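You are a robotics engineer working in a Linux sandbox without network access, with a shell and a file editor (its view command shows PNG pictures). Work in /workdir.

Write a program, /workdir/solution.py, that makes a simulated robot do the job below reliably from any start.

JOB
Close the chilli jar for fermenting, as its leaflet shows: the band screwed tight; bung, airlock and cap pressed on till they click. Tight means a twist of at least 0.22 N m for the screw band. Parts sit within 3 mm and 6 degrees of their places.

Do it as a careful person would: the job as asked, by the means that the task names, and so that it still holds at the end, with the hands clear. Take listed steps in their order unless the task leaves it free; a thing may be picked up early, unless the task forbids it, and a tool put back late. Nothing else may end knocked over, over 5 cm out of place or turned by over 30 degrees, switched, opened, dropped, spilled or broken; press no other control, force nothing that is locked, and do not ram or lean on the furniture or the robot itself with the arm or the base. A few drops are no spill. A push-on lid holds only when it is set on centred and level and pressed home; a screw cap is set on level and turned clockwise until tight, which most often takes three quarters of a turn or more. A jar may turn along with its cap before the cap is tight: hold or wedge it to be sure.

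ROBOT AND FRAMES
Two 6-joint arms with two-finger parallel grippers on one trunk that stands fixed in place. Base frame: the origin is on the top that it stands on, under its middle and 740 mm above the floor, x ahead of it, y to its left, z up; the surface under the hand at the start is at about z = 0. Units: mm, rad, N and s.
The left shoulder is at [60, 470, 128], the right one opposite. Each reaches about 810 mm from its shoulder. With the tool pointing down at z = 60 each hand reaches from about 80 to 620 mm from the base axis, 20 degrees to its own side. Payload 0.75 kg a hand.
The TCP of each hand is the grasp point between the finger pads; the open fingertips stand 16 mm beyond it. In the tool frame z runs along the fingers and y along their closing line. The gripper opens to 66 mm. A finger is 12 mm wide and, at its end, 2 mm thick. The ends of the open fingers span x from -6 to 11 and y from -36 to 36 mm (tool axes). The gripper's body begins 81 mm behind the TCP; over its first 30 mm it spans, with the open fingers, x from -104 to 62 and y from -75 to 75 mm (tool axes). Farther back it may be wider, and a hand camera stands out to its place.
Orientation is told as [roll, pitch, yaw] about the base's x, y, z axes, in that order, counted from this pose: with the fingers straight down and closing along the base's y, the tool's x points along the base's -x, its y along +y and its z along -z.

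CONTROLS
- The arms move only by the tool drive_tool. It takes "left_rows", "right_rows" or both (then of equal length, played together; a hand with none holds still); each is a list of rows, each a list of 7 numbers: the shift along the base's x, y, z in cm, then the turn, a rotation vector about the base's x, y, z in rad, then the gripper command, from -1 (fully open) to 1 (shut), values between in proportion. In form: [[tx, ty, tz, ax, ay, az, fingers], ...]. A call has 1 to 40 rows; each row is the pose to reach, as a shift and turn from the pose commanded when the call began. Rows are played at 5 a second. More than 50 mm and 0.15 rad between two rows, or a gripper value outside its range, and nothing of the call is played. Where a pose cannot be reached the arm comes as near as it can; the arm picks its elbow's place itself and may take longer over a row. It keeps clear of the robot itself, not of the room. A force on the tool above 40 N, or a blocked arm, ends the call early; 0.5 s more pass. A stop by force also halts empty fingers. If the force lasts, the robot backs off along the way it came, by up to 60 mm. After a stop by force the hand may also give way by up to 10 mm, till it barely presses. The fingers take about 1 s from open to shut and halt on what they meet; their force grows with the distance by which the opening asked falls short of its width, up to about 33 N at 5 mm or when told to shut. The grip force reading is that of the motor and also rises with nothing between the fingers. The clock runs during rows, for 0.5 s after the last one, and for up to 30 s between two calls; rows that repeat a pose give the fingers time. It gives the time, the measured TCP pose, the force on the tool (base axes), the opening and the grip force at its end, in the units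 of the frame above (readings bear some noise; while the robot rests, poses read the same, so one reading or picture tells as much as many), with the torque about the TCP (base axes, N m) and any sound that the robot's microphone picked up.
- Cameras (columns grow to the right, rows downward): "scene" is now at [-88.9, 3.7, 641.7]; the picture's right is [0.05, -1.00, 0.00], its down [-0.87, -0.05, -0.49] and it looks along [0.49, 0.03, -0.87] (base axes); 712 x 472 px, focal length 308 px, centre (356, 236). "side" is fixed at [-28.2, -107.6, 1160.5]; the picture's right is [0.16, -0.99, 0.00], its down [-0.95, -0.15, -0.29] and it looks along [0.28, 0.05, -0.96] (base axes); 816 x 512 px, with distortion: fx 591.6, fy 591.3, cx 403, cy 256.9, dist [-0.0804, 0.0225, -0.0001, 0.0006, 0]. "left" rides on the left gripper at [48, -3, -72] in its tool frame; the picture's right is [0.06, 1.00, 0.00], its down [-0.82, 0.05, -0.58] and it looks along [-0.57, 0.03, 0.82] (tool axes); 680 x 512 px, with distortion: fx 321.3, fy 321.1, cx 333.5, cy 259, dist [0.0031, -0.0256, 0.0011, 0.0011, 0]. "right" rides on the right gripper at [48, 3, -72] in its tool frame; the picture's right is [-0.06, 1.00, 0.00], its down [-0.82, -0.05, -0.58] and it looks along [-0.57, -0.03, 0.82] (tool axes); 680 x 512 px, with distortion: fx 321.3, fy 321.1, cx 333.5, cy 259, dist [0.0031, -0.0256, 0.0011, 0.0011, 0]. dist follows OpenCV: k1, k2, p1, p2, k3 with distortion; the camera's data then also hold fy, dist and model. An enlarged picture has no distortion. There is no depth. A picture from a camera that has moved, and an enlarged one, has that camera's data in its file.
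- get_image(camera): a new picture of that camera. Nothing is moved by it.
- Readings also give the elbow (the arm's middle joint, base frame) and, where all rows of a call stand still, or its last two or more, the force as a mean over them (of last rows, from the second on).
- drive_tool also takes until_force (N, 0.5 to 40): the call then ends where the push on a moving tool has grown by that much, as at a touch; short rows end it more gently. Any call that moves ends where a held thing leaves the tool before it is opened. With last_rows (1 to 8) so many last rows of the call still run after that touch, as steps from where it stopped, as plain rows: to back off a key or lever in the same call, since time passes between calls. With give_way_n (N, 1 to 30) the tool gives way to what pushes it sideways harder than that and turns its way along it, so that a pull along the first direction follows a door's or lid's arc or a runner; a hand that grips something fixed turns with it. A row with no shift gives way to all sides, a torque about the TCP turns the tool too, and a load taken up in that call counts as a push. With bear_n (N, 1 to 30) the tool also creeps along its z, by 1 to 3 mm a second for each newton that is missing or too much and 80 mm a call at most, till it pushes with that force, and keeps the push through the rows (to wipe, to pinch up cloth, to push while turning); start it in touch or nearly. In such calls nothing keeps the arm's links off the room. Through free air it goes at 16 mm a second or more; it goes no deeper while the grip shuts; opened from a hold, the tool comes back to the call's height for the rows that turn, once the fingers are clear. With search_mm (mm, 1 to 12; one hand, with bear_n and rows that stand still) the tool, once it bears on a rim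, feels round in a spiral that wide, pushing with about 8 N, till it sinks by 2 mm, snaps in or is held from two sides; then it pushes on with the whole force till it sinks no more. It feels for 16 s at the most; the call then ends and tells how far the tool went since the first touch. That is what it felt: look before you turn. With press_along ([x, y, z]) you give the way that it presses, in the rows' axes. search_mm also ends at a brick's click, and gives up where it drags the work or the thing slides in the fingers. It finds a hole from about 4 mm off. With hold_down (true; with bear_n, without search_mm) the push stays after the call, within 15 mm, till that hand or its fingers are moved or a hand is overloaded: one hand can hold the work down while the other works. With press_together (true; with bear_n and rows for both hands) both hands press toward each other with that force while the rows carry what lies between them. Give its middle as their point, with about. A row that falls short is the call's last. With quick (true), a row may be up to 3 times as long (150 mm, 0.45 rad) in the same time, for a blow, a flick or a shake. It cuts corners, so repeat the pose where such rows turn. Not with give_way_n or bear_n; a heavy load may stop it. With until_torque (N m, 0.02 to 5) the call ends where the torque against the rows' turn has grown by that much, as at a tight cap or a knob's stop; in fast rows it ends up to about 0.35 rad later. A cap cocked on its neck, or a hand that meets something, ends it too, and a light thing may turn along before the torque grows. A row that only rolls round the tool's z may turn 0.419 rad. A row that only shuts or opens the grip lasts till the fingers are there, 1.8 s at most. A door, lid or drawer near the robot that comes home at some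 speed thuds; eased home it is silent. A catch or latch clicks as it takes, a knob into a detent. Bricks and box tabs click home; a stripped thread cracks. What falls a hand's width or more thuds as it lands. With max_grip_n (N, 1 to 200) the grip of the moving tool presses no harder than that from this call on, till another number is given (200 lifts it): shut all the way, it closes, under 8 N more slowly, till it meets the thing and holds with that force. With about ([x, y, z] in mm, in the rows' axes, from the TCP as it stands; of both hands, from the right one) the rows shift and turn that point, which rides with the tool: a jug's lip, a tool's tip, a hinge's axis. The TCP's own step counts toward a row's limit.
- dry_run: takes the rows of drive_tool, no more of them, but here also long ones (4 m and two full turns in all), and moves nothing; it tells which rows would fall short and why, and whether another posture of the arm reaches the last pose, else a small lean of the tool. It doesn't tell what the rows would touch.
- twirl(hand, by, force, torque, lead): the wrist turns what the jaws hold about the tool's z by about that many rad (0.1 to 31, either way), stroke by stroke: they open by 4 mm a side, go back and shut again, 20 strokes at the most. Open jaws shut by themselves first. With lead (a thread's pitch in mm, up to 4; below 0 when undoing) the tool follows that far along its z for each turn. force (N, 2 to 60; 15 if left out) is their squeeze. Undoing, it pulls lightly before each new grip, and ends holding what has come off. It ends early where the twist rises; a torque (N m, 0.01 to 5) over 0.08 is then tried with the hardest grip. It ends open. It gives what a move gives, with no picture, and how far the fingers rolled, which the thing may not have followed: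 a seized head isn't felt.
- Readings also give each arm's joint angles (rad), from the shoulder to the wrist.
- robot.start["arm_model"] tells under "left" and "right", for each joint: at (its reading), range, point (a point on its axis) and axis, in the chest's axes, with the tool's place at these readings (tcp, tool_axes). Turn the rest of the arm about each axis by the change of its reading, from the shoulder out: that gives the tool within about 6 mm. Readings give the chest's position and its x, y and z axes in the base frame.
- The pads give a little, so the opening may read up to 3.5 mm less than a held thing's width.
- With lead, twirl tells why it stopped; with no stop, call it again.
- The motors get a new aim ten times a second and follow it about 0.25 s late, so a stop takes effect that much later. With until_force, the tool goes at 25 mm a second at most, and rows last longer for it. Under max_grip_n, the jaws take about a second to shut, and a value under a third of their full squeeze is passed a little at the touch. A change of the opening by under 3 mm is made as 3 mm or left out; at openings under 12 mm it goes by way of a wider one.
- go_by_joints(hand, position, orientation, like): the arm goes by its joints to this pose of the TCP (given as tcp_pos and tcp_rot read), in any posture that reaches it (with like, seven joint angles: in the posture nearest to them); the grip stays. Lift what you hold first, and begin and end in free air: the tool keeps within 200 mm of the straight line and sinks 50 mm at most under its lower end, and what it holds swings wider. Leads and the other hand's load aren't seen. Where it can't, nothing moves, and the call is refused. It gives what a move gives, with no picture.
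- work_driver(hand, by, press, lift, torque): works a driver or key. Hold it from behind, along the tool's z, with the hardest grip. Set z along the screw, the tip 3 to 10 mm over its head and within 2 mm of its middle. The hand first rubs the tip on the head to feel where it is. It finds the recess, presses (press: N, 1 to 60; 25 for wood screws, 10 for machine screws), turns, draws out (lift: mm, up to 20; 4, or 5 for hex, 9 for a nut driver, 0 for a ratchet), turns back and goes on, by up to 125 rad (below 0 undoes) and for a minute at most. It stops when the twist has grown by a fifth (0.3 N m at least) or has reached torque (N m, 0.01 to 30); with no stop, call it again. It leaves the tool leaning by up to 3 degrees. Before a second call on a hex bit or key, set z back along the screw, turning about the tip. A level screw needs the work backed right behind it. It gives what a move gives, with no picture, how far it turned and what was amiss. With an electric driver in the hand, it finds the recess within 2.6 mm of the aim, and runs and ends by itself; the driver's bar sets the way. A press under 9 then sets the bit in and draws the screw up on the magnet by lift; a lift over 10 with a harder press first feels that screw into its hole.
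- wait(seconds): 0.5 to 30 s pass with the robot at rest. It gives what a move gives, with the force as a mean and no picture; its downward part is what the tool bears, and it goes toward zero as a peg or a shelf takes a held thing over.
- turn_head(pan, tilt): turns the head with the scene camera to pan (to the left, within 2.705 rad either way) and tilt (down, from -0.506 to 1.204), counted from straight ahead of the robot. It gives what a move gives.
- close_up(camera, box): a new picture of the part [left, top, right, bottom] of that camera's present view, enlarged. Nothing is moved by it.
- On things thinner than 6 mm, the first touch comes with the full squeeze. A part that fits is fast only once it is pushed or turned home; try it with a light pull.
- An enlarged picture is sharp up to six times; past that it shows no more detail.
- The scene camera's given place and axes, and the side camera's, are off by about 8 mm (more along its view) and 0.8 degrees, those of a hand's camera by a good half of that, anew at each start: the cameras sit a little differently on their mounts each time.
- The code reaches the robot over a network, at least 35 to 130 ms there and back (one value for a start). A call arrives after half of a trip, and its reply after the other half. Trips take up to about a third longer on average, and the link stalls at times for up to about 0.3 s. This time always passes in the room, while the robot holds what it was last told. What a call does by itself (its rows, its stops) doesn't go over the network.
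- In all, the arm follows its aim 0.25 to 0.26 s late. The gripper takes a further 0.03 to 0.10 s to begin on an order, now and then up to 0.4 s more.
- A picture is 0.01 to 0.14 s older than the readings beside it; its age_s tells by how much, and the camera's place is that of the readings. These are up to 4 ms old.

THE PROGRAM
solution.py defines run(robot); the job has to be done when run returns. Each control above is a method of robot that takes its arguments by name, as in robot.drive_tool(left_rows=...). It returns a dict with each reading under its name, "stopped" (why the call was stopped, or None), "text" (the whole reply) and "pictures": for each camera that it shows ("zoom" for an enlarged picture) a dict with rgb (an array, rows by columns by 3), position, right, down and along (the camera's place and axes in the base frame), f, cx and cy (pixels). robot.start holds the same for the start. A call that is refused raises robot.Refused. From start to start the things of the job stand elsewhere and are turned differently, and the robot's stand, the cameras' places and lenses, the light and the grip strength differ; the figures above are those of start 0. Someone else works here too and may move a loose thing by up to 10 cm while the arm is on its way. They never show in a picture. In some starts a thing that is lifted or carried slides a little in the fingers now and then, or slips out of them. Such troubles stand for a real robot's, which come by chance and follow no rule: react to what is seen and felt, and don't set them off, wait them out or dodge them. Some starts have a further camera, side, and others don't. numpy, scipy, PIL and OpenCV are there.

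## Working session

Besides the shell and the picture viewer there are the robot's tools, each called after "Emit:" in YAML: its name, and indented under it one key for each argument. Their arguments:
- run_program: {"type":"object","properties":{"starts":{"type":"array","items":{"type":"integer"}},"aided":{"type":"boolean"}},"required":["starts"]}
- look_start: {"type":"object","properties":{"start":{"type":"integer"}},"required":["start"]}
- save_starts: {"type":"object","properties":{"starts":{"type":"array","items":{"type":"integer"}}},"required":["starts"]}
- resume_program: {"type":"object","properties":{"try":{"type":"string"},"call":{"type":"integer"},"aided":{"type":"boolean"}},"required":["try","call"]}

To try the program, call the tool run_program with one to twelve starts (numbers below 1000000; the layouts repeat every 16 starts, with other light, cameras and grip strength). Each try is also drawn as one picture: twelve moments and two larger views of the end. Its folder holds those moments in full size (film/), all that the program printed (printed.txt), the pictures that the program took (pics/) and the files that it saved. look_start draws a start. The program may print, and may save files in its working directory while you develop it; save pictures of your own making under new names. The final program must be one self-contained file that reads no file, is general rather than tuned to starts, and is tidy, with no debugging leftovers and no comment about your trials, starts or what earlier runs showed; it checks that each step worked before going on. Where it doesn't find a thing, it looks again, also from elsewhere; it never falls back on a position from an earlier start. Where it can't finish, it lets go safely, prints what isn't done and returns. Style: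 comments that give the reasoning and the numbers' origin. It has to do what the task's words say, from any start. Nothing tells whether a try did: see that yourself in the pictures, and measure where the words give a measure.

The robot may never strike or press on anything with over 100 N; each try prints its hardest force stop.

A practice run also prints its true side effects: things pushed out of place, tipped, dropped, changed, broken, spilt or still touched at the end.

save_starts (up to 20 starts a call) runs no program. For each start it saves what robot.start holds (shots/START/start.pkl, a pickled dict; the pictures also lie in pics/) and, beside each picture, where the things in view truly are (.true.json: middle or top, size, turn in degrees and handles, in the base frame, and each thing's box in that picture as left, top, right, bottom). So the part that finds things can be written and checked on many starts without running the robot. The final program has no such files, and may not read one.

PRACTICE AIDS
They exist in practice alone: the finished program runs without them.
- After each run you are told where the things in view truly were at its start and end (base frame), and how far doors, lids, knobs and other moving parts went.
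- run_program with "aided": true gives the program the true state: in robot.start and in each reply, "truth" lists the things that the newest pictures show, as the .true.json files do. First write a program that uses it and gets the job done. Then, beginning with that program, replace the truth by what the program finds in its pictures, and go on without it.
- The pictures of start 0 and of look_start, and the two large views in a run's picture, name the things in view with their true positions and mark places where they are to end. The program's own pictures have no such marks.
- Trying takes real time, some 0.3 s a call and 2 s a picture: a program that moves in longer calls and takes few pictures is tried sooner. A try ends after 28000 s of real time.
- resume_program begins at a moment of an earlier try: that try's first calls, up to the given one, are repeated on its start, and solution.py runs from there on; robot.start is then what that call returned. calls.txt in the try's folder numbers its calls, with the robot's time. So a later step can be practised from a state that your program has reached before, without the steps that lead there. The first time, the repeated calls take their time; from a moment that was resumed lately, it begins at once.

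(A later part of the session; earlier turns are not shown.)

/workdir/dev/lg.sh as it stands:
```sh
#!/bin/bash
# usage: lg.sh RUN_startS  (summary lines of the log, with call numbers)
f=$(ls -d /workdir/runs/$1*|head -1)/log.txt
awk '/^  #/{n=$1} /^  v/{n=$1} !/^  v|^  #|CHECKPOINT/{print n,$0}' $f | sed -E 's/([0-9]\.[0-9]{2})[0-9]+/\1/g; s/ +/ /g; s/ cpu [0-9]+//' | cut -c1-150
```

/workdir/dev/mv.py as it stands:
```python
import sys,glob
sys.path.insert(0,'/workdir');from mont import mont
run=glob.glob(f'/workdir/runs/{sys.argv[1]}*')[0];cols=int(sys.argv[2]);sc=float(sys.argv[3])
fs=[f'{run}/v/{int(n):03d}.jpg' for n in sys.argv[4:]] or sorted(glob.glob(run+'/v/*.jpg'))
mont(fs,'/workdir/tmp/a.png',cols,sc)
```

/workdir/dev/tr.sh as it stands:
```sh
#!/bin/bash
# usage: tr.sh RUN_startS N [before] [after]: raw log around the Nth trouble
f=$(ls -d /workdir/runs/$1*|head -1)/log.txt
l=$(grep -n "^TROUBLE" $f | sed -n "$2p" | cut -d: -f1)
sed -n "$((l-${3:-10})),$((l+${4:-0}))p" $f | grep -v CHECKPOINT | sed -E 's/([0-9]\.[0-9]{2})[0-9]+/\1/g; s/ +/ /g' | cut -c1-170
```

```bash
cd /workdir && for r in runs/03[0-4]_start*; do echo -n "$(basename $r): "; grep -a -h "^CHECK weight" $r/log.txt | head -1 | cut -c1-50 | tr '\n' ' '; grep -a -A22 "^SETON weight" $r/log.txt >/dev/null; awk '/^SETON weight/{f=1} f&&/^LOWER/{print; exit}' $r/log.txt; done; for r in runs/03[34]_start*; do grep -a -h "^CHECK" $r/log.txt; done | awk '{gsub(/\[|\]/," "); r=sqrt($3*$3+$4*$4); printf "%s %.1f %.1f %.1f\n",$2,r,$5,$6}' | sort | awk '{a[$1]=a[$1]" "$2"/"$3"/"$4} END{for(k in a)print k":"a[k]}'
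```

```text
030_start48: CHECK weight [1.9  0.29 0.19] 0.06036181156078012  LOWER [ 1.2 -0.6  0.2]
030_start49: CHECK weight [-1.79 -0.29  0.31] 0.189205538184381 LOWER [-1.  -0.7  0.6]
030_start50: CHECK weight [0.   0.02 0.04] 0.17915476950721065  LOWER [ 0.3 -0.3  0.4]
030_start51: CHECK weight [-0.59  1.25  0.36] 0.426536219925985 LOWER [-0.2  0.3 -0. ]
030_start53: CHECK weight [0.99 0.19 0.25] 0.17113905927216758  LOWER [ 0.5  0.2 -0. ]
030_start55: CHECK weight [-0.06 -0.02  0.11] 0.238473095581050 LOWER [-0.5 -0.5  0.5]
031_start50: 031_start51: 031_start53: 032_start51: 033_start56: CHECK weight [-0.03 -0.04  0.07] 0.184592463475481 LOWER [-0.5 -0.5  0.2]
033_start58: 033_start61: CHECK weight [1.06 0.76 0.16] 0.3584521856122992 0 LOWER [-0.6 -0.1  0.2]
033_start62: CHECK weight [-0.07  0.04  0.17] 0.181572123519763 LOWER [ 0.1 -0.4  0.1]
033_start63: CHECK weight [-0.08  0.06  0.34] 0.081468045579223 LOWER [-1.   0.3  0.2]
033_start69: CHECK weight [-0.38  1.23  0.24] 0.188804692640537 LOWER [-0.3  0.5 -0.2]
034_start52: CHECK weight [0.16 1.38 0.29] 0.5306941441769362 0 LOWER [0.9 0.5 0.4]
034_start54: CHECK weight [-0.06  0.11  0.41] 0.072410137245481 LOWER [ 0.2 -0.   0.5]
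034_start57: CHECK weight [-0.05  0.3   0.49] 0.267809855626696 LOWER [ 0.1 -0.1  0.1]
034_start59: CHECK weight [ 1.93 -2.52  0.35] 0.078518207103193 LOWER [ 0.8 -1.4  0.6]
034_start71: CHECK weight [ 0.67 -1.63  0.32] 0.123067902986828 LOWER [ 0.3 -0.4  0.6]
034_start74: CHECK weight [0.54 1.38 0.29] 0.19579786175997213  LOWER [0.1 0.5 0.5]
320: 320.0/0.0/0.0
073: 73.0/0.0/0.0
535: 535.0/0.0/0.0
308: 308.0/0.0/0.0
536: 536.0/0.0/0.0
322: 322.0/0.0/0.0
075: 75.0/0.0/0.0
323: 323.0/0.0/0.0 323.0/0.0/0.0
076: 76.0/0.0/0.0
band: 0.0/-0.0/0.3 0.0/-0.0/0.4 0.0/-0.0/0.4 0.0/-0.1/0.3 0.0/-0.1/0.5 0.0/-0.1/0.6 0.0/-0.2/0.3 0.0/-0.2/0.4 0.0/0.0/0.5 0.0/0.1/0.5 0.0/0.2/0.5 0.0/0.7/0.4 0.0/1.2/0.4 0.0/1.2/0.5 0.0/1.6/0.4 0.0/1.9/0.2 0.0/2.5/0.3 0.0/2.7/0.3 0.0/2.8/0.3 0.0/2.8/0.3 0.0/3.1/0.4 0.0/3.1/0.5 0.0/4.0/0.5 0.0/4.5/0.3 0.1/-0.2/0.3 0.1/-0.2/0.5 0.1/-0.3/0.2 0.1/1.2/0.0 0.1/1.8/0.2 0.1/2.0/0.4 0.1/2.5/0.5 0.1/2.6/0.3 0.1/3.5/0.4 0.1/3.9/0.4
090: 90.0/0.0/0.0 90.0/0.0/0.0
110: 110.0/0.0/0.0
552: 552.0/0.0/0.0
539: 539.0/0.0/0.0
325: 325.0/0.0/0.0
091: 91.0/0.0/0.0 91.0/0.0/0.0
111: 111.0/0.0/0.0 111.0/0.0/0.0
078: 78.0/0.0/0.0
326: 326.0/0.0/0.0
112: 112.0/0.0/0.0
079: 79.0/0.0/0.0
094: 94.0/0.0/0.0
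556: 556.0/0.0/0.0
342: 342.0/0.0/0.0
329: 329.0/0.0/0.0 329.0/0.0/0.0
115: 115.0/0.0/0.0 115.0/0.0/0.0
557: 557.0/0.0/0.0
096: 96.0/0.0/0.0
558: 558.0/0.0/0.0 558.0/0.0/0.0
344: 344.0/0.0/0.0
130: 130.0/0.0/0.0 130.0/0.0/0.0
097: 97.0/0.0/0.0
559: 559.0/0.0/0.0
345: 345.0/0.0/0.0
131: 131.0/0.0/0.0
132: 132.0/0.0/0.0
133: 133.0/0.0/0.0
575: 575.0/0.0/0.0
134: 134.0/0.0/0.0
349: 349.0/0.0/0.0
135: 135.0/0.0/0.0 135.0/0.0/0.0
611: 611.0/0.0/0.0
364: 364.0/0.0/0.0
150: 150.0/0.0/0.0
137: 137.0/0.0/0.0
579: 579.0/0.0/0.0
151: 151.0/0.0/0.0 151.0/0.0/0.0
138: 138.0/0.0/0.0 138.0/0.0/0.0
139: 139.0/0.0/0.0
614: 614.0/0.0/0.0 614.0/0.0/0.0
400: 400.0/0.0/0.0
380: 380.0/0.0/0.0 380.0/0.0/0.0 380.0/0.0/0.0
367: 367.0/0.0/0.0
368: 368.0/0.0/0.0 368.0/0.0/0.0
154: 154.0/0.0/0.0 154.0/0.0/0.0
596: 596.0/0.0/0.0
382: 382.0/0.0/0.0
155: 155.0/0.0/0.0
630: 630.0/0.0/0.0
403: 403.0/0.0/0.0
404: 404.0/0.0/0.0
170: 170.0/0.0/0.0
157: 157.0/0.0/0.0 157.0/0.0/0.0 157.0/0.0/0.0
385: 385.0/0.0/0.0
171: 171.0/0.0/0.0
172: 172.0/0.0/0.0
159: 159.0/0.0/0.0 159.0/0.0/0.0
420: 420.0/0.0/0.0
387: 387.0/0.0/0.0
weight: 0.1/0.1/0.2 0.1/0.2/0.2 0.1/0.3/0.1 0.1/0.4/0.1 0.3/0.5/0.3 1.3/0.2/0.2 1.3/0.2/0.4 1.4/0.3/0.5 1.5/0.3/0.2 1.8/0.3/0.1 3.2/0.3/0.1
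421: 421.0/0.0/0.0
408: 408.0/0.0/0.0 408.0/0.0/0.0
388: 388.0/0.0/0.0
174: 174.0/0.0/0.0
409: 409.0/0.0/0.0
175: 175.0/0.0/0.0
423: 423.0/0.0/0.0
176: 176.0/0.0/0.0
651: 651.0/0.0/0.0
190: 190.0/0.0/0.0
210: 210.0/0.0/0.0
425: 425.0/0.0/0.0
178: 178.0/0.0/0.0
212: 212.0/0.0/0.0
179: 179.0/0.0/0.0
192: 192.0/0.0/0.0
440: 440.0/0.0/0.0
427: 427.0/0.0/0.0
213: 213.0/0.0/0.0
193: 193.0/0.0/0.0
428: 428.0/0.0/0.0 428.0/0.0/0.0
194: 194.0/0.0/0.0
442: 442.0/0.0/0.0 442.0/0.0/0.0
429: 429.0/0.0/0.0 429.0/0.0/0.0
215: 215.0/0.0/0.0 215.0/0.0/0.0
airlock: 0.1/-0.0/0.4 0.1/1.1/0.1 0.1/1.5/0.3 0.1/1.7/0.5 0.2/1.7/0.1 0.3/-0.2/0.4 0.3/0.0/0.1 0.3/0.2/0.2 0.3/0.5/0.2 0.3/1.4/0.2 0.4/-0.1/0.6 0.5/0.8/0.5 0.5/1.1/0.5 0.6/1.8/0.2 0.7/0.3/0.7 0.9/-0.9/0.4 1.2/-0.9/0.6 1.3/0.6/0.6 1.6/-0.3/1.7 1.6/-0.4/1.0
196: 196.0/0.0/0.0
216: 216.0/0.0/0.0
230: 230.0/0.0/0.0
197: 197.0/0.0/0.0
231: 231.0/0.0/0.0
218: 218.0/0.0/0.0
460: 460.0/0.0/0.0
bung: 0.1/-0.1/0.5 0.1/0.1/0.5 0.1/0.1/0.6 0.1/0.2/0.5 0.1/0.4/0.4 0.1/0.9/0.5 0.1/1.1/0.6 0.2/-0.1/0.7 0.2/-0.2/0.5 0.2/-0.2/0.5 0.2/-0.2/0.7 0.2/0.0/0.4 0.2/0.1/0.5 0.2/0.5/0.6 0.2/0.6/0.5 0.2/1.4/0.4 0.2/1.5/0.4 0.5/0.4/0.7 0.7/1.2/0.6 2.7/3.0/1.2
448: 448.0/0.0/0.0
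463: 463.0/0.0/0.0
464: 464.0/0.0/0.0 464.0/0.0/0.0
238: 238.0/0.0/0.0 238.0/0.0/0.0
251: 251.0/0.0/0.0
252: 252.0/0.0/0.0
467: 467.0/0.0/0.0
468: 468.0/0.0/0.0
254: 254.0/0.0/0.0 254.0/0.0/0.0
502: 502.0/0.0/0.0
483: 483.0/0.0/0.0 483.0/0.0/0.0 483.0/0.0/0.0
256: 256.0/0.0/0.0
504: 504.0/0.0/0.0
484: 484.0/0.0/0.0
257: 257.0/0.0/0.0
270: 270.0/0.0/0.0
505: 505.0/0.0/0.0
485: 485.0/0.0/0.0
506: 506.0/0.0/0.0
272: 272.0/0.0/0.0
507: 507.0/0.0/0.0
487: 487.0/0.0/0.0 487.0/0.0/0.0
273: 273.0/0.0/0.0
488: 488.0/0.0/0.0
047: 47.0/0.0/0.0
274: 274.0/0.0/0.0
060: 60.0/0.0/0.0 60.0/0.0/0.0
522: 522.0/0.0/0.0
048: 48.0/0.0/0.0
523: 523.0/0.0/0.0
310: 310.0/0.0/0.0
063: 63.0/0.0/0.0
290: 290.0/0.0/0.0 290.0/0.0/0.0
525: 525.0/0.0/0.0
066: 66.0/0.0/0.0
541: 541.0/0.0/0.0
314: 314.0/0.0/0.0
080: 80.0/0.0/0.0
100: 100.0/0.0/0.0
068: 68.0/0.0/0.0 68.0/0.0/0.0 68.0/0.0/0.0
543: 543.0/0.0/0.0
316: 316.0/0.0/0.0
082: 82.0/0.0/0.0
102: 102.0/0.0/0.0
317: 317.0/0.0/0.0
083: 83.0/0.0/0.0
103: 103.0/0.0/0.0
545: 545.0/0.0/0.0
298: 298.0/0.0/0.0 298.0/0.0/0.0 298.0/0.0/0.0
104: 104.0/0.0/0.0
085: 85.0/0.0/0.0 85.0/0.0/0.0
560: 560.0/0.0/0.0
333: 333.0/0.0/0.0
086: 86.0/0.0/0.0 86.0/0.0/0.0
106: 106.0/0.0/0.0 106.0/0.0/0.0
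107: 107.0/0.0/0.0
120: 120.0/0.0/0.0
087: 87.0/0.0/0.0
088: 88.0/0.0/0.0 88.0/0.0/0.0
109: 109.0/0.0/0.0
122: 122.0/0.0/0.0
089: 89.0/0.0/0.0 89.0/0.0/0.0
564: 564.0/0.0/0.0
350: 350.0/0.0/0.0
351: 351.0/0.0/0.0
338: 338.0/0.0/0.0
124: 124.0/0.0/0.0
352: 352.0/0.0/0.0
339: 339.0/0.0/0.0 339.0/0.0/0.0
125: 125.0/0.0/0.0
353: 353.0/0.0/0.0
126: 126.0/0.0/0.0
568: 568.0/0.0/0.0
355: 355.0/0.0/0.0 355.0/0.0/0.0
142: 142.0/0.0/0.0
129: 129.0/0.0/0.0 129.0/0.0/0.0
584: 584.0/0.0/0.0 584.0/0.0/0.0
370: 370.0/0.0/0.0
357: 357.0/0.0/0.0
371: 371.0/0.0/0.0 371.0/0.0/0.0
144: 144.0/0.0/0.0 144.0/0.0/0.0
372: 372.0/0.0/0.0 372.0/0.0/0.0
359: 359.0/0.0/0.0
145: 145.0/0.0/0.0
373: 373.0/0.0/0.0
160: 160.0/0.0/0.0
147: 147.0/0.0/0.0
589: 589.0/0.0/0.0
162: 162.0/0.0/0.0 162.0/0.0/0.0
390: 390.0/0.0/0.0
377: 377.0/0.0/0.0
163: 163.0/0.0/0.0
391: 391.0/0.0/0.0
164: 164.0/0.0/0.0 164.0/0.0/0.0
392: 392.0/0.0/0.0
379: 379.0/0.0/0.0
413: 413.0/0.0/0.0
394: 394.0/0.0/0.0
180: 180.0/0.0/0.0 180.0/0.0/0.0
168: 168.0/0.0/0.0
416: 416.0/0.0/0.0
396: 396.0/0.0/0.0 396.0/0.0/0.0
202: 202.0/0.0/0.0
169: 169.0/0.0/0.0
430: 430.0/0.0/0.0
203: 203.0/0.0/0.0 203.0/0.0/0.0
183: 183.0/0.0/0.0
418: 418.0/0.0/0.0
398: 398.0/0.0/0.0
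204: 204.0/0.0/0.0
184: 184.0/0.0/0.0
432: 432.0/0.0/0.0 432.0/0.0/0.0 432.0/0.0/0.0
419: 419.0/0.0/0.0
185: 185.0/0.0/0.0
205: 205.0/0.0/0.0
float: 0.1/0.3/0.6 0.2/-0.0/0.3 0.3/-0.1/0.4 0.3/0.1/0.3 0.9/-0.0/0.8 0.9/-0.1/0.5 1.2/0.0/0.2 1.2/0.3/0.4 1.4/-0.1/0.8 2.3/0.3/0.3
206: 206.0/0.0/0.0
434: 434.0/0.0/0.0
220: 220.0/0.0/0.0
187: 187.0/0.0/0.0
207: 207.0/0.0/0.0
188: 188.0/0.0/0.0
663: 663.0/0.0/0.0
450: 450.0/0.0/0.0
223: 223.0/0.0/0.0 223.0/0.0/0.0 223.0/0.0/0.0
451: 451.0/0.0/0.0
438: 438.0/0.0/0.0
439: 439.0/0.0/0.0
226: 226.0/0.0/0.0
454: 454.0/0.0/0.0 454.0/0.0/0.0
240: 240.0/0.0/0.0
228: 228.0/0.0/0.0
456: 456.0/0.0/0.0 456.0/0.0/0.0
229: 229.0/0.0/0.0
242: 242.0/0.0/0.0
244: 244.0/0.0/0.0 244.0/0.0/0.0
seal: 0.0/-0.0/2.1 0.0/0.1/0.4 0.0/0.1/1.2 0.1/-0.1/0.4 0.1/-0.2/4.6 0.1/0.1/2.3 0.1/0.2/2.2 0.1/0.4/2.4 0.7/0.8/1.7 2.2/1.6/3.5 3.4/1.1/4.9
472: 472.0/0.0/0.0
cap: 0.0/0.3/0.5 0.1/-0.1/0.2 0.1/-0.1/0.4 0.1/-0.2/0.3 0.1/-0.2/0.4 0.1/-0.2/0.4 0.1/-0.2/0.5 0.1/-0.2/0.6 0.1/-0.2/0.6 0.1/-0.3/0.5 0.1/-0.3/0.6 0.1/0.2/0.6 0.1/0.4/0.5 0.1/0.6/0.4 0.1/0.6/0.7 0.1/0.7/0.4 0.1/0.8/0.2 0.1/0.8/0.5 0.1/0.9/0.4 0.1/1.3/0.4
473: 473.0/0.0/0.0
246: 246.0/0.0/0.0
247: 247.0/0.0/0.0
248: 248.0/0.0/0.0
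261: 261.0/0.0/0.0
249: 249.0/0.0/0.0
262: 262.0/0.0/0.0
477: 477.0/0.0/0.0 477.0/0.0/0.0 477.0/0.0/0.0
263: 263.0/0.0/0.0 263.0/0.0/0.0
264: 264.0/0.0/0.0
479: 479.0/0.0/0.0
493: 493.0/0.0/0.0
039: 39.0/0.0/0.0
266: 266.0/0.0/0.0
052: 52.0/0.0/0.0
insert: 0.0/-0.0/0.2 0.0/-0.1/0.3 0.0/-0.1/0.3 0.0/-0.1/0.3 0.0/0.0/0.2 0.1/-0.1/0.4 0.1/-0.2/0.6 0.1/0.1/0.3 0.2/0.7/3.6 0.2/1.2/3.3
494: 494.0/0.0/0.0 494.0/0.0/0.0
515: 515.0/0.0/0.0
301: 301.0/0.0/0.0
054: 54.0/0.0/0.0 54.0/0.0/0.0
281: 281.0/0.0/0.0 281.0/0.0/0.0
496: 496.0/0.0/0.0
302: 302.0/0.0/0.0
055: 55.0/0.0/0.0
282: 282.0/0.0/0.0
530: 530.0/0.0/0.0
517: 517.0/0.0/0.0
497: 497.0/0.0/0.0
056: 56.0/0.0/0.0
304: 304.0/0.0/0.0
057: 57.0/0.0/0.0
284: 284.0/0.0/0.0 284.0/0.0/0.0 284.0/0.0/0.0
070: 70.0/0.0/0.0
519: 519.0/0.0/0.0
499: 499.0/0.0/0.0
305: 305.0/0.0/0.0 305.0/0.0/0.0
285: 285.0/0.0/0.0 285.0/0.0/0.0
533: 533.0/0.0/0.0
306: 306.0/0.0/0.0 306.0/0.0/0.0
059: 59.0/0.0/0.0
072: 72.0/0.0/0.0grep: runs/031_start50/log.txt: No such file or directory
grep: runs/031_start50/log.txt: No such file or directory
awk: fatal: cannot open file `runs/031_start50/log.txt' for reading: No such file or directory
grep: runs/031_start51/log.txt: No such file or directory
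grep: runs/031_start51/log.txt: No such file or directory
awk: fatal: cannot open file `runs/031_start51/log.txt' for reading: No such file or directory
grep: runs/031_start53/log.txt: No such file or directory
grep: runs/031_start53/log.txt: No such file or directory
awk: fatal: cannot open file `runs/031_start53/log.txt' for reading: No such file or directory
grep: runs/032_start51/log.txt: No such file or directory
grep: runs/032_start51/log.txt: No such file or directory
awk: fatal: cannot open file `runs/032_start51/log.txt' for reading: No such file or directory
```

```bash
cd /workdir && for s in 74 57 54; do echo "=== $s"; dev/lg.sh 034_start$s | grep -a -B4 -A4 TROUBLE | cut -c1-150; done; for s in 74 52 54 57 71; do echo "== $s"; grep -a "^twist" runs/034_start$s/log.txt | awk '{printf "%.2f/%.1f/%.0f/%.0f ", $3,$4,$6,$7} END {print ""}' | cut -c1-900; done
```

```text
=== 74
#127 NESTLE 2.5 [1.1 0.4 0.5]
#127 LOWER [1.1 0.4 0.5]
#130 STEP seal t 215.2
v133 CHECK seal [ 3.37 -0.73 1.14] 4.88 0 0.90
v133 TROUBLE the seal is not in its seat
#134 STEP seal t 220.8
#134 PICK seal left cost 1.1 lean 0 at [351. 145. 105.] [0.08 0.02 1. ] q [0.79 0.27 1.58 0.03 1.32 1.05]
#148 LOWER [ 0.1 -0.3 0.2]
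#150 STEP seal t 243.2
=== 57
#258 twist 3.87 0.43 -0.63 3.01 34.7 32.65
#259 twist 3.99 0.27 -0.58 1.39 28.7 34.0
#260 twist 4.11 0.29 -0.68 2.53 36.4 31.8
#261 twist 4.23 0.32 -0.68 5.21 27.7 33.95
#262 TROUBLE the left arm was stopped: stopped in row 6 (left hand): the force on the tool passed its limit at 40 N (the readings are from after the s
#263 STEP band t 443.9
v269 CHECK band [-0. 0.05 2.61] 0.32 2.85 0.88
#280 LOWER [ 0. -0.2 0.8]
#282 twist 0.25 0.46 -0.50 1.57 30.0 27.0
--
v352 PICK airlock left cost 10.7 lean 100 at [314. 292. 16.] [-0.57 -0.82 0. ] q [ 0.63 -0.03 2.4 0.34 0.51 1.34]
#370 LOWER [ 0.4 0.9 -0.4]
#372 STEP airlock t 622.5
#372 SETON airlock q [ 1.46 0.5 2.03 -1.55 1.77 -0.58]
v379 TROUBLE the airlock has swung in the fingers
v379 STEP airlock t 637.9
v379 PUTDOWN airlock [179. 34. 16.] [-1. 0. 0.]
v385 HOLD airlock False d [0. 0. 0.] tilt 0.0 w 30.7
#388 LOWER [-0.5 -1.4 8.3]
#391 STEP airlock t 664.7
#391 PICK airlock left cost 5.4 lean 80 at [179. 34. 16.] [-1. 0. 0.] q [ 1.48 0.44 1.67 -0.2 1. 1.61]
v397 TROUBLE the airlock is not where it was
#398 STEP airlock t 674.2
#398 FIND airlock [179. 34. 0.]
v405 FOUND airlock [165. 31. 16.] [-1. 0.03 0. ] 0.0
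v405 PICK airlock right cost 6.5 lean 80 at [165. 31. 16.] [-1. 0.03 0. ] q [-1.51 0.65 1.3 0.21 1.21 -1.66]
v417 TROUBLE the airlock is not where it was
#418 STEP airlock t 711.8
#418 FIND airlock [165.07 30.77 0. ]
v425 FOUND airlock [165. 31. 16.] [-1. 0.03 0. ] 0.0
v425 PICK airlock left cost 7.1 lean 90 at [165. 31. 16.] [-1. 0.03 0. ] q [1.43 0.44 1.64 0. 1.03 1.43]
=== 54
v142 CHECK seal [-0.04 0.02 0.08] 0.38 0 0.33
v142 STEP insert t 247.5
v142 PICK insert left cost 1.2 lean 0 at [263. 420. -0.] [0. 0. 1.] q [ 0.24 -0.22 2.55 0.01 0.77 -0.01]
#155 LOWER [ 0.3 0.5 -0.2]
#156 TROUBLE the fingers have not closed on the insert
#159 STEP insert t 271.9
#159 PICK insert left cost 1.3 lean 0 at [263. 420. -0.] [0. 0. 1.] q [ 0.24 -0.22 2.55 0.01 0.77 -0.53]
v163 TROUBLE the insert is not where it was
#164 STEP insert t 279.4
#164 FIND insert [261.73 420.33 0. ]
v167 FOUND insert [210. 363. -0.] [0. 0. 1.] 0.0
v167 PICK insert left cost 1.3 lean 0 at [210. 363. -0.] [0. 0. 1.] q [ 0.61 -0.3 2.63 0.01 0.78 0.36]
--
#387 NESTLE 1.5 [-0.5 0.3 13.5]
#389 LOWER [-1.2 -0.1 13.4]
#390 NESTLE 2.5 [ 0.3 0.3 13.5]
#392 LOWER [-0.3 -0.2 13.4]
#392 TROUBLE the airlock has met the rim
#394 STEP airlock t 636.5
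#394 SETON airlock q [0.53 0.4 2.24 1.69 1.7 0.52]
v401 HOLD airlock True d [ 2.3 -1.5 -7.7] tilt 0.1 w 30.7
v401 AIM [226. 124.8 130.8] mark [225.6 125. 0. ]
== 74
0.12/3.8/27/28 0.22/3.5/27/31 0.20/3.0/36/29 0.14/3.2/22/34 0.16/2.7/34/33 0.19/2.7/23/34 0.18/2.5/34/33 0.22/2.5/27/34 0.22/2.3/32/34 0.21/2.0/33/33 0.15/1.8/34/32 0.21/1.7/30/33 0.20/1.5/31/33 0.21/1.3/36/31 0.15/1.3/25/34 0.19/1.0/39/30 0.16/1.1/23/34 0.15/0.8/35/32 0.18/0.8/26/34 0.25/0.7/35/33 0.20/0.7/25/34 0.21/0.5/33/33 0.20/0.4/27/34 0.21/0.2/34/33 0.15/-0.2/27/28 0.14/-0.5/29/30 0.16/-0.7/29/31 0.19/-0.6/32/31 0.50/-0.8/31/32 0.60/-0.8/35/31 
== 52
0.10/1.5/28/28 0.13/1.3/23/33 0.12/1.0/34/32 0.13/1.0/22/34 0.19/0.9/35/32 0.12/0.9/22/34 0.18/0.7/31/34 0.13/0.4/33/34 0.10/0.1/36/31 0.09/0.2/24/34 0.13/0.0/32/34 0.14/-0.3/38/31 0.11/-0.3/25/34 0.15/-0.5/35/32 0.12/-0.7/29/34 0.19/-1.1/33/34 0.46/-1.1/29/34 0.50/-1.0/32/34 
== 54
0.12/1.6/26/29 0.15/1.4/31/30 0.11/1.2/31/30 0.13/1.1/29/32 0.16/0.9/33/31 0.13/0.8/32/31 0.20/0.6/28/33 0.18/0.5/32/33 0.14/0.3/33/33 0.12/0.2/30/33 0.13/-0.2/32/33 0.09/-0.4/31/34 0.16/-0.6/35/32 0.14/-0.6/27/34 0.24/-0.9/37/32 0.40/-0.8/22/34 0.49/-0.8/36/32 
== 57
0.14/1.8/26/29 0.07/1.6/27/32 0.10/1.2/37/29 0.19/1.3/19/34 0.15/1.1/35/32 0.15/1.1/25/34 0.12/0.8/36/32 0.13/0.9/21/34 0.15/0.5/32/34 0.11/0.4/31/34 0.14/0.2/28/34 0.18/-0.0/32/34 0.13/-0.3/31/34 0.19/-0.5/31/34 0.19/-0.4/32/34 0.43/-0.6/35/33 0.27/-0.6/29/34 0.29/-0.7/36/32 0.32/-0.7/28/34 0.46/-0.5/30/27 0.54/-0.5/31/28 
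== 71
0.12/2.1/26/29 0.19/1.8/28/31 0.12/1.6/30/32 0.19/1.4/33/31 0.12/1.3/24/34 0.16/1.1/34/33 0.16/1.0/28/34 0.18/0.8/32/34 0.18/0.7/30/34 0.15/0.5/32/34 0.21/0.4/34/33 0.18/0.3/32/33 0.17/0.2/32/33 0.22/-0.0/31/34 0.13/-0.1/31/34 0.19/-0.3/31/34 0.34/-0.1/31/34 0.35/-0.5/35/32 0.37/-0.1/25/34 0.41/-0.5/28/34 0.40/-0.6/32/34 
```

```bash
cd /workdir && dev/tr.sh 034_start57 2 14 22 | cut -c1-150 | sed 's/stops so.*//' ; dev/tr.sh 034_start57 4 8 1 | cut -c1-150| sed 's/stops so.*//'; python3 dev/mv.py 034_start57 3 0.7 379 385 397 411 417 405
```

```text
 #369 t617 l n2 [ 6.37 -4.06 -0.36] p [296.0, 257.1, 28.6] F [-4.3, 1.7, 1.8] T [0.08, 0.13, 0.0] w 49.9 0.0 
 #370 t619 l n6 [-7.9 2.44 -6.98] p [295.1, 258.7, 25.7] F [2.0, -0.1, 2.7] T [0.01, 0.16, -0.04] w 49.9 0.1 
LOWER [ 0.4 0.9 -0.4]
 #371 t621 l n4 [0. 0. 0.] {'max_grip_n': 33} p [294.3, 257.9, 25.1] F [-1.6, 0.0, 3.8] T [0.06, -0.11, 0.05] w 30.7 32.3 
 #372 t622 l n6 [ 3.9 -2.68 43.79] p [292.7, 258.8, 59.5] F [0.9, 0.8, -5.1] T [-0.06, -0.07, -0.01] w 30.7 32.9 
STEP airlock t 622.5 cpu 53
SETON airlock q [ 1.46 0.5 2.03 -1.55 1.77 -0.58]
 #373 t628 l n22 [12.62 32.35 91.7 ] p [308.5, 289.9, 156.0] F [-2.0, 4.6, -1.6] T [-0.21, 0.03, 0.08] w 30.7 32.6 
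 #374 t633 l n23 [ 26.49 -78.44 92.31] p [338.3, 210.9, 246.7] F [-1.1, 4.4, -1.3] T [-0.1, 0.11, 0.01] w 30.7 33.2 
 #375 t634 l n5 [-12.85 -29.16 22.8 ] p [325.7, 181.3, 269.0] F [-1.0, 6.9, -1.1] T [-0.14, 0.15, -0.06] w 30.7 33.2 
 #376 t636 l n5 [-16.42 -26.43 18.07] p [309.3, 154.0, 287.3] F [-0.6, 5.6, 0.8] T [-0.12, 0.13, -0.08] w 30.7 33.5 
 #378 t638 l n6 [ 2.12 3.5 -82.39] p [310.3, 154.2, 209.9] F [-0.1, -1.6, 2.7] T [0.09, 0.06, -0.17] w 30.7 32.6 
 v379 airlock sup 0.32 sh 0.90 at [299.5 157.3 181.2] ax [27.2 6.2 50. ] d [-0. 0.6 1.1]
TROUBLE the airlock has swung in the fingers
STEP airlock t 637.9 cpu 53
PUTDOWN airlock [179. 34. 16.] [-1. 0. 0.]
 #380 t647 l n22 [-38.4 6.25 -34.29] p [269.7, 163.6, 173.0] F [-1.6, 7.7, -1.3] T [0.03, 0.0, -0.1] w 30.7 32.7 
 #381 t651 l n18 [-112.47 -114.89 7.84] p [158.6, 47.6, 178.9] F [-4.7, 9.6, -3.1] T [-0.13, -0.1, -0.03] w 30.7 32.8 
 #382 t653 l n6 [-15.77 -21.31 23.33] p [142.8, 26.8, 200.9] F [-4.3, 9.7, -2.9] T [-0.13, -0.15, 0.0] w 30.7 32.7 
 #384 t655 l n8 [ -1.64 -0.78 -151.51] p [142.6, 27.1, 55.3] F [0.4, -0.8, 2.9] T [0.13, 0.09, 0.0] w 30.7 33.2 
 v385 airlock sup 0.17 sh 0.86 at [178. 35.4 49.6] ax [-57.3 -1.9 0.3] d [-0. 0.4 -0.2]
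HOLD airlock False d [0. 0. 0.] tilt 0.0 w 30.7
 #386 t657 l n3 [ -0.92 -1.65 -30.14] p [142.6, 25.6, 27.0] F [1.4, 1.0, 5.9] T [0.18, -0.03, -0.04] w 30.7 32.4 
 #387 t659 l n6 [ 0.67 0.44 -4.04] p [142.6, 24.9, 27.1] F [-1.1, 7.5, 10.7] T [0.17, -0.06, -0.03] w 30.7 33.1 
 #388 t660 l n6 [-0.02 0.16 0.01] p [142.5, 24.6, 27.1] F [-0.4, 3.7, 10.1] T [0.16, -0.02, -0.04] w 30.7 33.2 
LOWER [-0.5 -1.4 8.3]
 #389 t662 l n6 [ 0.85 -6.45 14.76] p [143.1, 23.4, 27.2] F [-0.1, 1.3, -1.6] T [0.04, 0.02, -0.07] w 30.7 33.7 
 #390 t663 l n2 [0. 0. 0.] p [143.0, 23.3, 27.5] F [-1.7, 3.5, -0.2] T [-0.02, -0.2, 0.07] w 40.6 0.0 
 #391 t665 l n4 [29.11 2.02 32.89] p [169.2, 23.9, 54.2] F [-0.1, 0.2, -4.8] T [-0.22, -0.02, 0.06] w 40.6 0.1 
STEP airlock t 664.7 cpu 58
PICK airlock left cost 5.4 lean 80 at [179. 34. 16.] [-1. 0. 0.] q [ 1.48 0.44 1.67 -0.2 1. 1.61]
 #392 t666 l n2 [0. 0. 0.] p [170.0, 24.3, 54.3] F [0.0, 0.5, -3.8] T [-0.14, 0.06, 0.01] w 65.5 0.1 
 #393 t669 l n12 [-43.54 10.83 96.54] p [129.6, 30.0, 154.4] F [2.1, -11.6, 0.8] T [0.08, 0.11, -0.08] w 65.5 0.1 
 #394 t671 l n5 [-7.27 -2.59 13.4 ] p [123.1, 28.1, 168.0] F [1.7, -11.2, 1.8] T [0.14, 0.1, -0.07] w 65.5 0.0 
 #412 t707 r n6 [ -1.83 -3.39 -74.4 ] p [119.1, 32.5, 95.4] F [0.8, 2.5, 3.8] T [-0.17, -0.04, 0.1] w 66.0 0.0 
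 v413 float sup 0.65 sh 1.00 at [217.4 -12.7 -2. ] ax [-0. -0. 57.3] d [ 1.8 -0.6 -2.1]
 v413 airlock sup 0.26 sh 1.00 at [166. 29.7 14.6] ax [-57.3 2.1 -0. ] d [ 0.5 -1.1 -1.7]
 v413 airlock like 0.29
 #414 t708 r n4 [ 10.77 -2.58 -42.07] p [124.5, 27.3, 53.2] F [1.1, 2.6, 2.0] T [-0.12, 0.1, 0.08] w 66.0 0.0 
 #415 t709 r n2 [0.29 6.07 5.11] p [124.9, 28.3, 53.0] F [-1.7, -11.7, -1.4] T [0.09, -0.07, 0.0] w 66.0 0.0 
 #416 t710 r n2 [1.02 1.84 1.29] p [125.8, 31.2, 54.6] F [-1.3, -7.8, -0.1] T [-0.05, 0.07, -0.13] w 66.0 0.0 
 v417 airlock sup 0.24 sh 1.00 at [166. 30.1 14.8] ax [-57.3 1.8 -0.1] d [ 0.6 -0.7 -1.5]
TROUBLE the airlock is not where it was
 #418 t712 r n4 [-11.43 0.44 48.21] p [119.9, 31.2, 89.3] F [-0.2, -1.2, -5.2] T [0.14, -0.05, -0.1] w 66.0 0.1 
```

View /workdir/tmp/a.png

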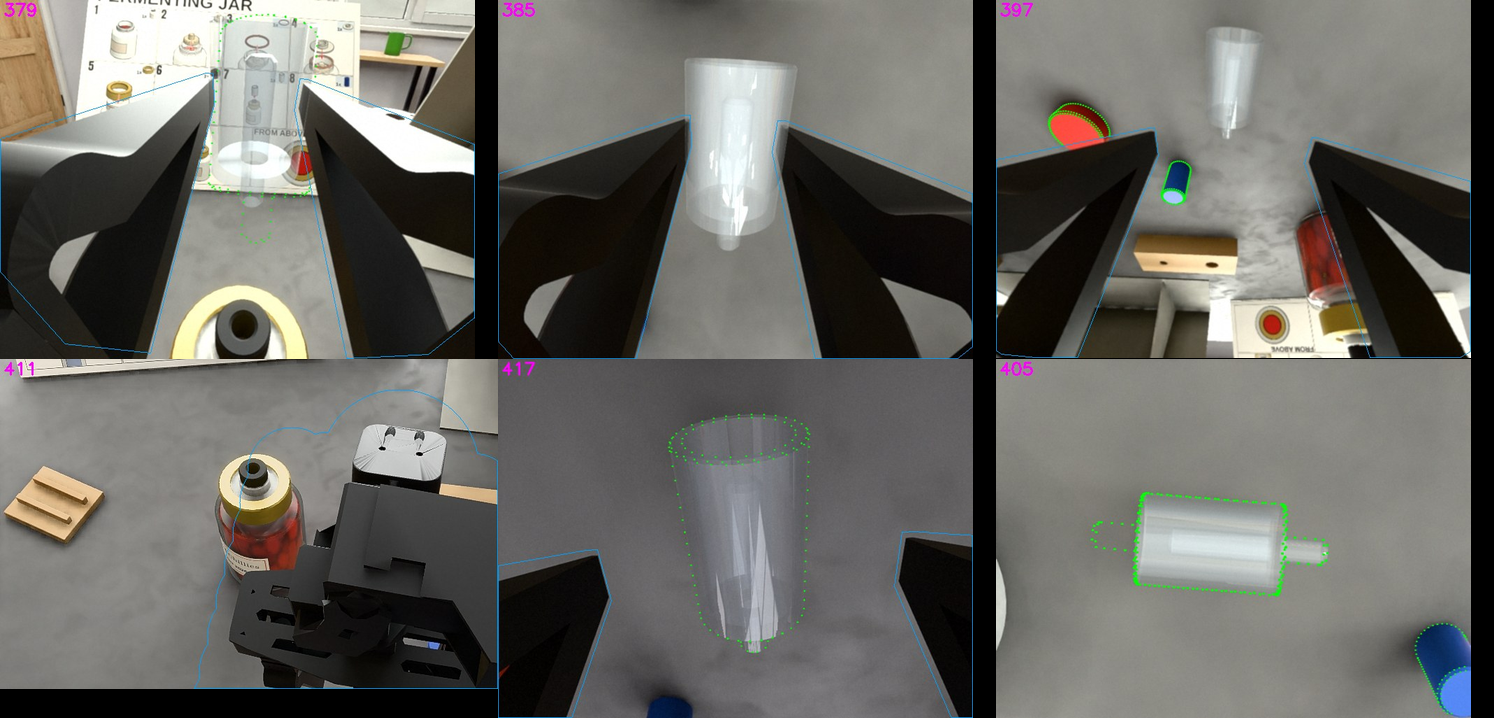

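```bash
cd /workdir && cat dev/hooks.py | head -80; cat dev/lg.sh
```

```text
# ================= dev hooks
import os,re,json,pickle,time,traceback,io
from PIL import Image
np.set_printoptions(precision=2,suppress=True,linewidth=220)
START=int(re.search(r'start(\d+)',os.getcwd()).group(1)) if 'start' in os.getcwd() else 0
LOG=open('log.txt','w',buffering=1)
def log(*a):print(*a,file=LOG)
class Spy:
    def __init__(s,r,n=0):s._r=r;s.start=r.start;s.Refused=r.Refused;s.n=n;s.t=r.start['time'];s.last=r.start
    def __getattr__(s,k):
        f=getattr(s._r,k)
        def g(**kw):
            r=f(**kw);s.n+=1;s.t=r.get('time',s.t)
            if 'time' in r:s.last=r
            if k in('drive_tool','twirl','wait'):
                h='left' if 'left_rows' in kw or kw.get('hand')=='left' else 'right'
                rows=kw.get(h+'_rows',[[0]*7]);o={a:b for a,b in kw.items() if 'rows' not in a or a=='last_rows'}
                extra=[l for l in r['text'].split('\n') if 'allow a turn' not in l and not re.match(r'(time|left_|right_|chest|head|left joints|right joints)',l.strip())]
                log(f'  #{s.n} t{s.t:.0f} {h[0]} n{len(rows)}',np.array(rows[-1][:3])*10,o or '','p',r[h+'_tcp_pos'],'F',r[h+'_wrist_force'],'T',r[h+'_torque'],'w',r[h+'_grip_width'],r[h+'_grasp_force'],*extra,*[f'{a}={b}' for a,b in r.items() if not re.match('time|left|right|chest|head|text|pictures|stopped',a)])
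            return r
        return g
_vi=View.__init__
SPY=[None];VIEWS=[]
def _init(self,picture,camera,stance):
    _vi(self,picture,camera,stance);self.n=SPY[0].n if SPY[0] else 0;self.drawn=[];self.picture=picture
    if stance is not None:flush();VIEWS.append(self)
View.__init__=_init
def flush():
    while VIEWS:
        v=VIEWS.pop();im=v.rgb.copy()
        for px,col in v.drawn:
            for p in px:cv2.circle(im,tuple(np.round(p*8).astype(int)),5,col,-1,cv2.LINE_AA,3)
        cv2.drawContours(im,cv2.findContours(v.blocked,cv2.RETR_LIST,cv2.CHAIN_APPROX_SIMPLE)[0],-1,(0,160,255),1)
        cv2.putText(im,str(v.n),(5,22),0,.8,(255,0,255),2)
        os.makedirs('v',exist_ok=True);Image.fromarray(im).save(f'v/{v.n:03d}.jpg',quality=88)
        d=dict(camera=v.camera,stance=v.stance,pose=v.pose,blocked=np.packbits(v.blocked),solids=[(nm_(s),T) for s,T in v.solids],fits=getattr(v,'fits',[]))
        pickle.dump(d,open(f'v/{v.n:03d}.pkl','wb'))
NAMES={id(s):n for n,s in SHAPES.items()}
def nm_(s):return 'jar' if isinstance(s,Stack) else 'fill' if s is FILLING else NAMES.get(id(s),'fingers')
_fit=fit
def fit(view,shape,guess,sigma,*a,**k):
    f=_fit(view,shape,guess,sigma,*a,**k);nm=nm_(shape)
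    if f.pose is not None:
        if f.support>.2:view.drawn.append((outline(view,shape,f.pose)[1][::2],(0,255,0)))
        view.fits=getattr(view,'fits',[])+[(nm,tuple(f))]
        log(f'  v{view.n} {nm} sup {f.support:.2f} sh {f.share:.2f} at',f.pose[:3,3].round(1),'ax',np.degrees(f.pose[:3,2]).round(1),'d',(f.pose-guess)[:3,3].round(1))
    else:log(f'  v{view.n} {nm} nofit')
    return f
class _P(pickle.Pickler):
    def persistent_id(s,o):
        if isinstance(o,Spy):return ('robot',)
        if isinstance(o,Stack):return ('stack',[(NAMES[id(a)],float(b)) for a,b in o.layers[1:]])
        if isinstance(o,Lathe):return ('shape',NAMES[id(o)])
        if isinstance(o,type) and o.__name__ in('Job','Bench','Arm','Thing','Survey','Chain','Grasp','Part','Fit'):return ('cls',o.__name__)
class _AnyPart(tuple):
    def __new__(c,*a):return tuple.__new__(c,a)
class _U(pickle.Unpickler):
    def persistent_load(s,p):return SPY[0] if p[0]=='robot' else SHAPES[p[1]] if p[0]=='shape' else Stack([(SHAPES[a],b) for a,b in p[1]]) if p[0]=='stack' else _AnyPart if p[1]=='Part' else globals()[p[1]]
def save(name,job,**more):
    _P(open(f'ck_{name}.pkl','wb')).dump((SPY[0].n,SPY[0].start,job,more));log('CHECKPOINT',name,'call',SPY[0].n)
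def restore(robot,path):
    SPY[0]=Spy(robot);n,start,job,more=_U(open('/workdir/runs/'+path,'rb')).load();SPY[0].n=n;SPY[0].start=start
    for t in job.bench.things.values():t.part=PARTS.get(t.name)
    for t in job.bench.things.values():vars(t).setdefault('fast',False);vars(t).setdefault('carried',False)
    for a in job.arms:vars(a).setdefault('fumbles',0);vars(a).setdefault('mishaps',[])
    vars(job).setdefault('free_twists',[]);job.bench.restack();JOB[0]=job
    return job,more
def truth0():
    t=json.load(open(f'/workdir/shots/{START%16}/pics/000_scene.true.json'));return {x['name']:x for x in next(v for v in t.values() if isinstance(v,list))}
LONG={'jar':'chilli jar','weight':'stoneware weight','seal':'rubber seal','insert':'lid insert','band':'screw band','bung':'rubber bung','airlock':'airlock','float':'airlock float','cap':'airlock cap'}

_tr=Trouble.__init__
def _ti(self,*a):Exception.__init__(self,*a);log('TROUBLE',*a)
Trouble.__init__=_ti
def state(job):
    for t in job.bench.things.values():log('   ',t.name,None if t.pose is None else (t.pose[:3,3].round(1),t.pose[:3,2].round(2)),t.level,t.sure,t.proud,t.home)

JOB=[None];STEP=[0]
def _wrap(cls,name,before=None,after=None):
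#!/bin/bash
# usage: lg.sh RUN_startS  (summary lines of the log, with call numbers)
f=$(ls -d /workdir/runs/$1*|head -1)/log.txt
awk '/^  #/{n=$1} /^  v/{n=$1} !/^  v|^  #|CHECKPOINT/{print n,$0}' $f | sed -E 's/([0-9]\.[0-9]{2})[0-9]+/\1/g; s/ +/ /g; s/ cpu [0-9]+//' | cut -c1-150
```

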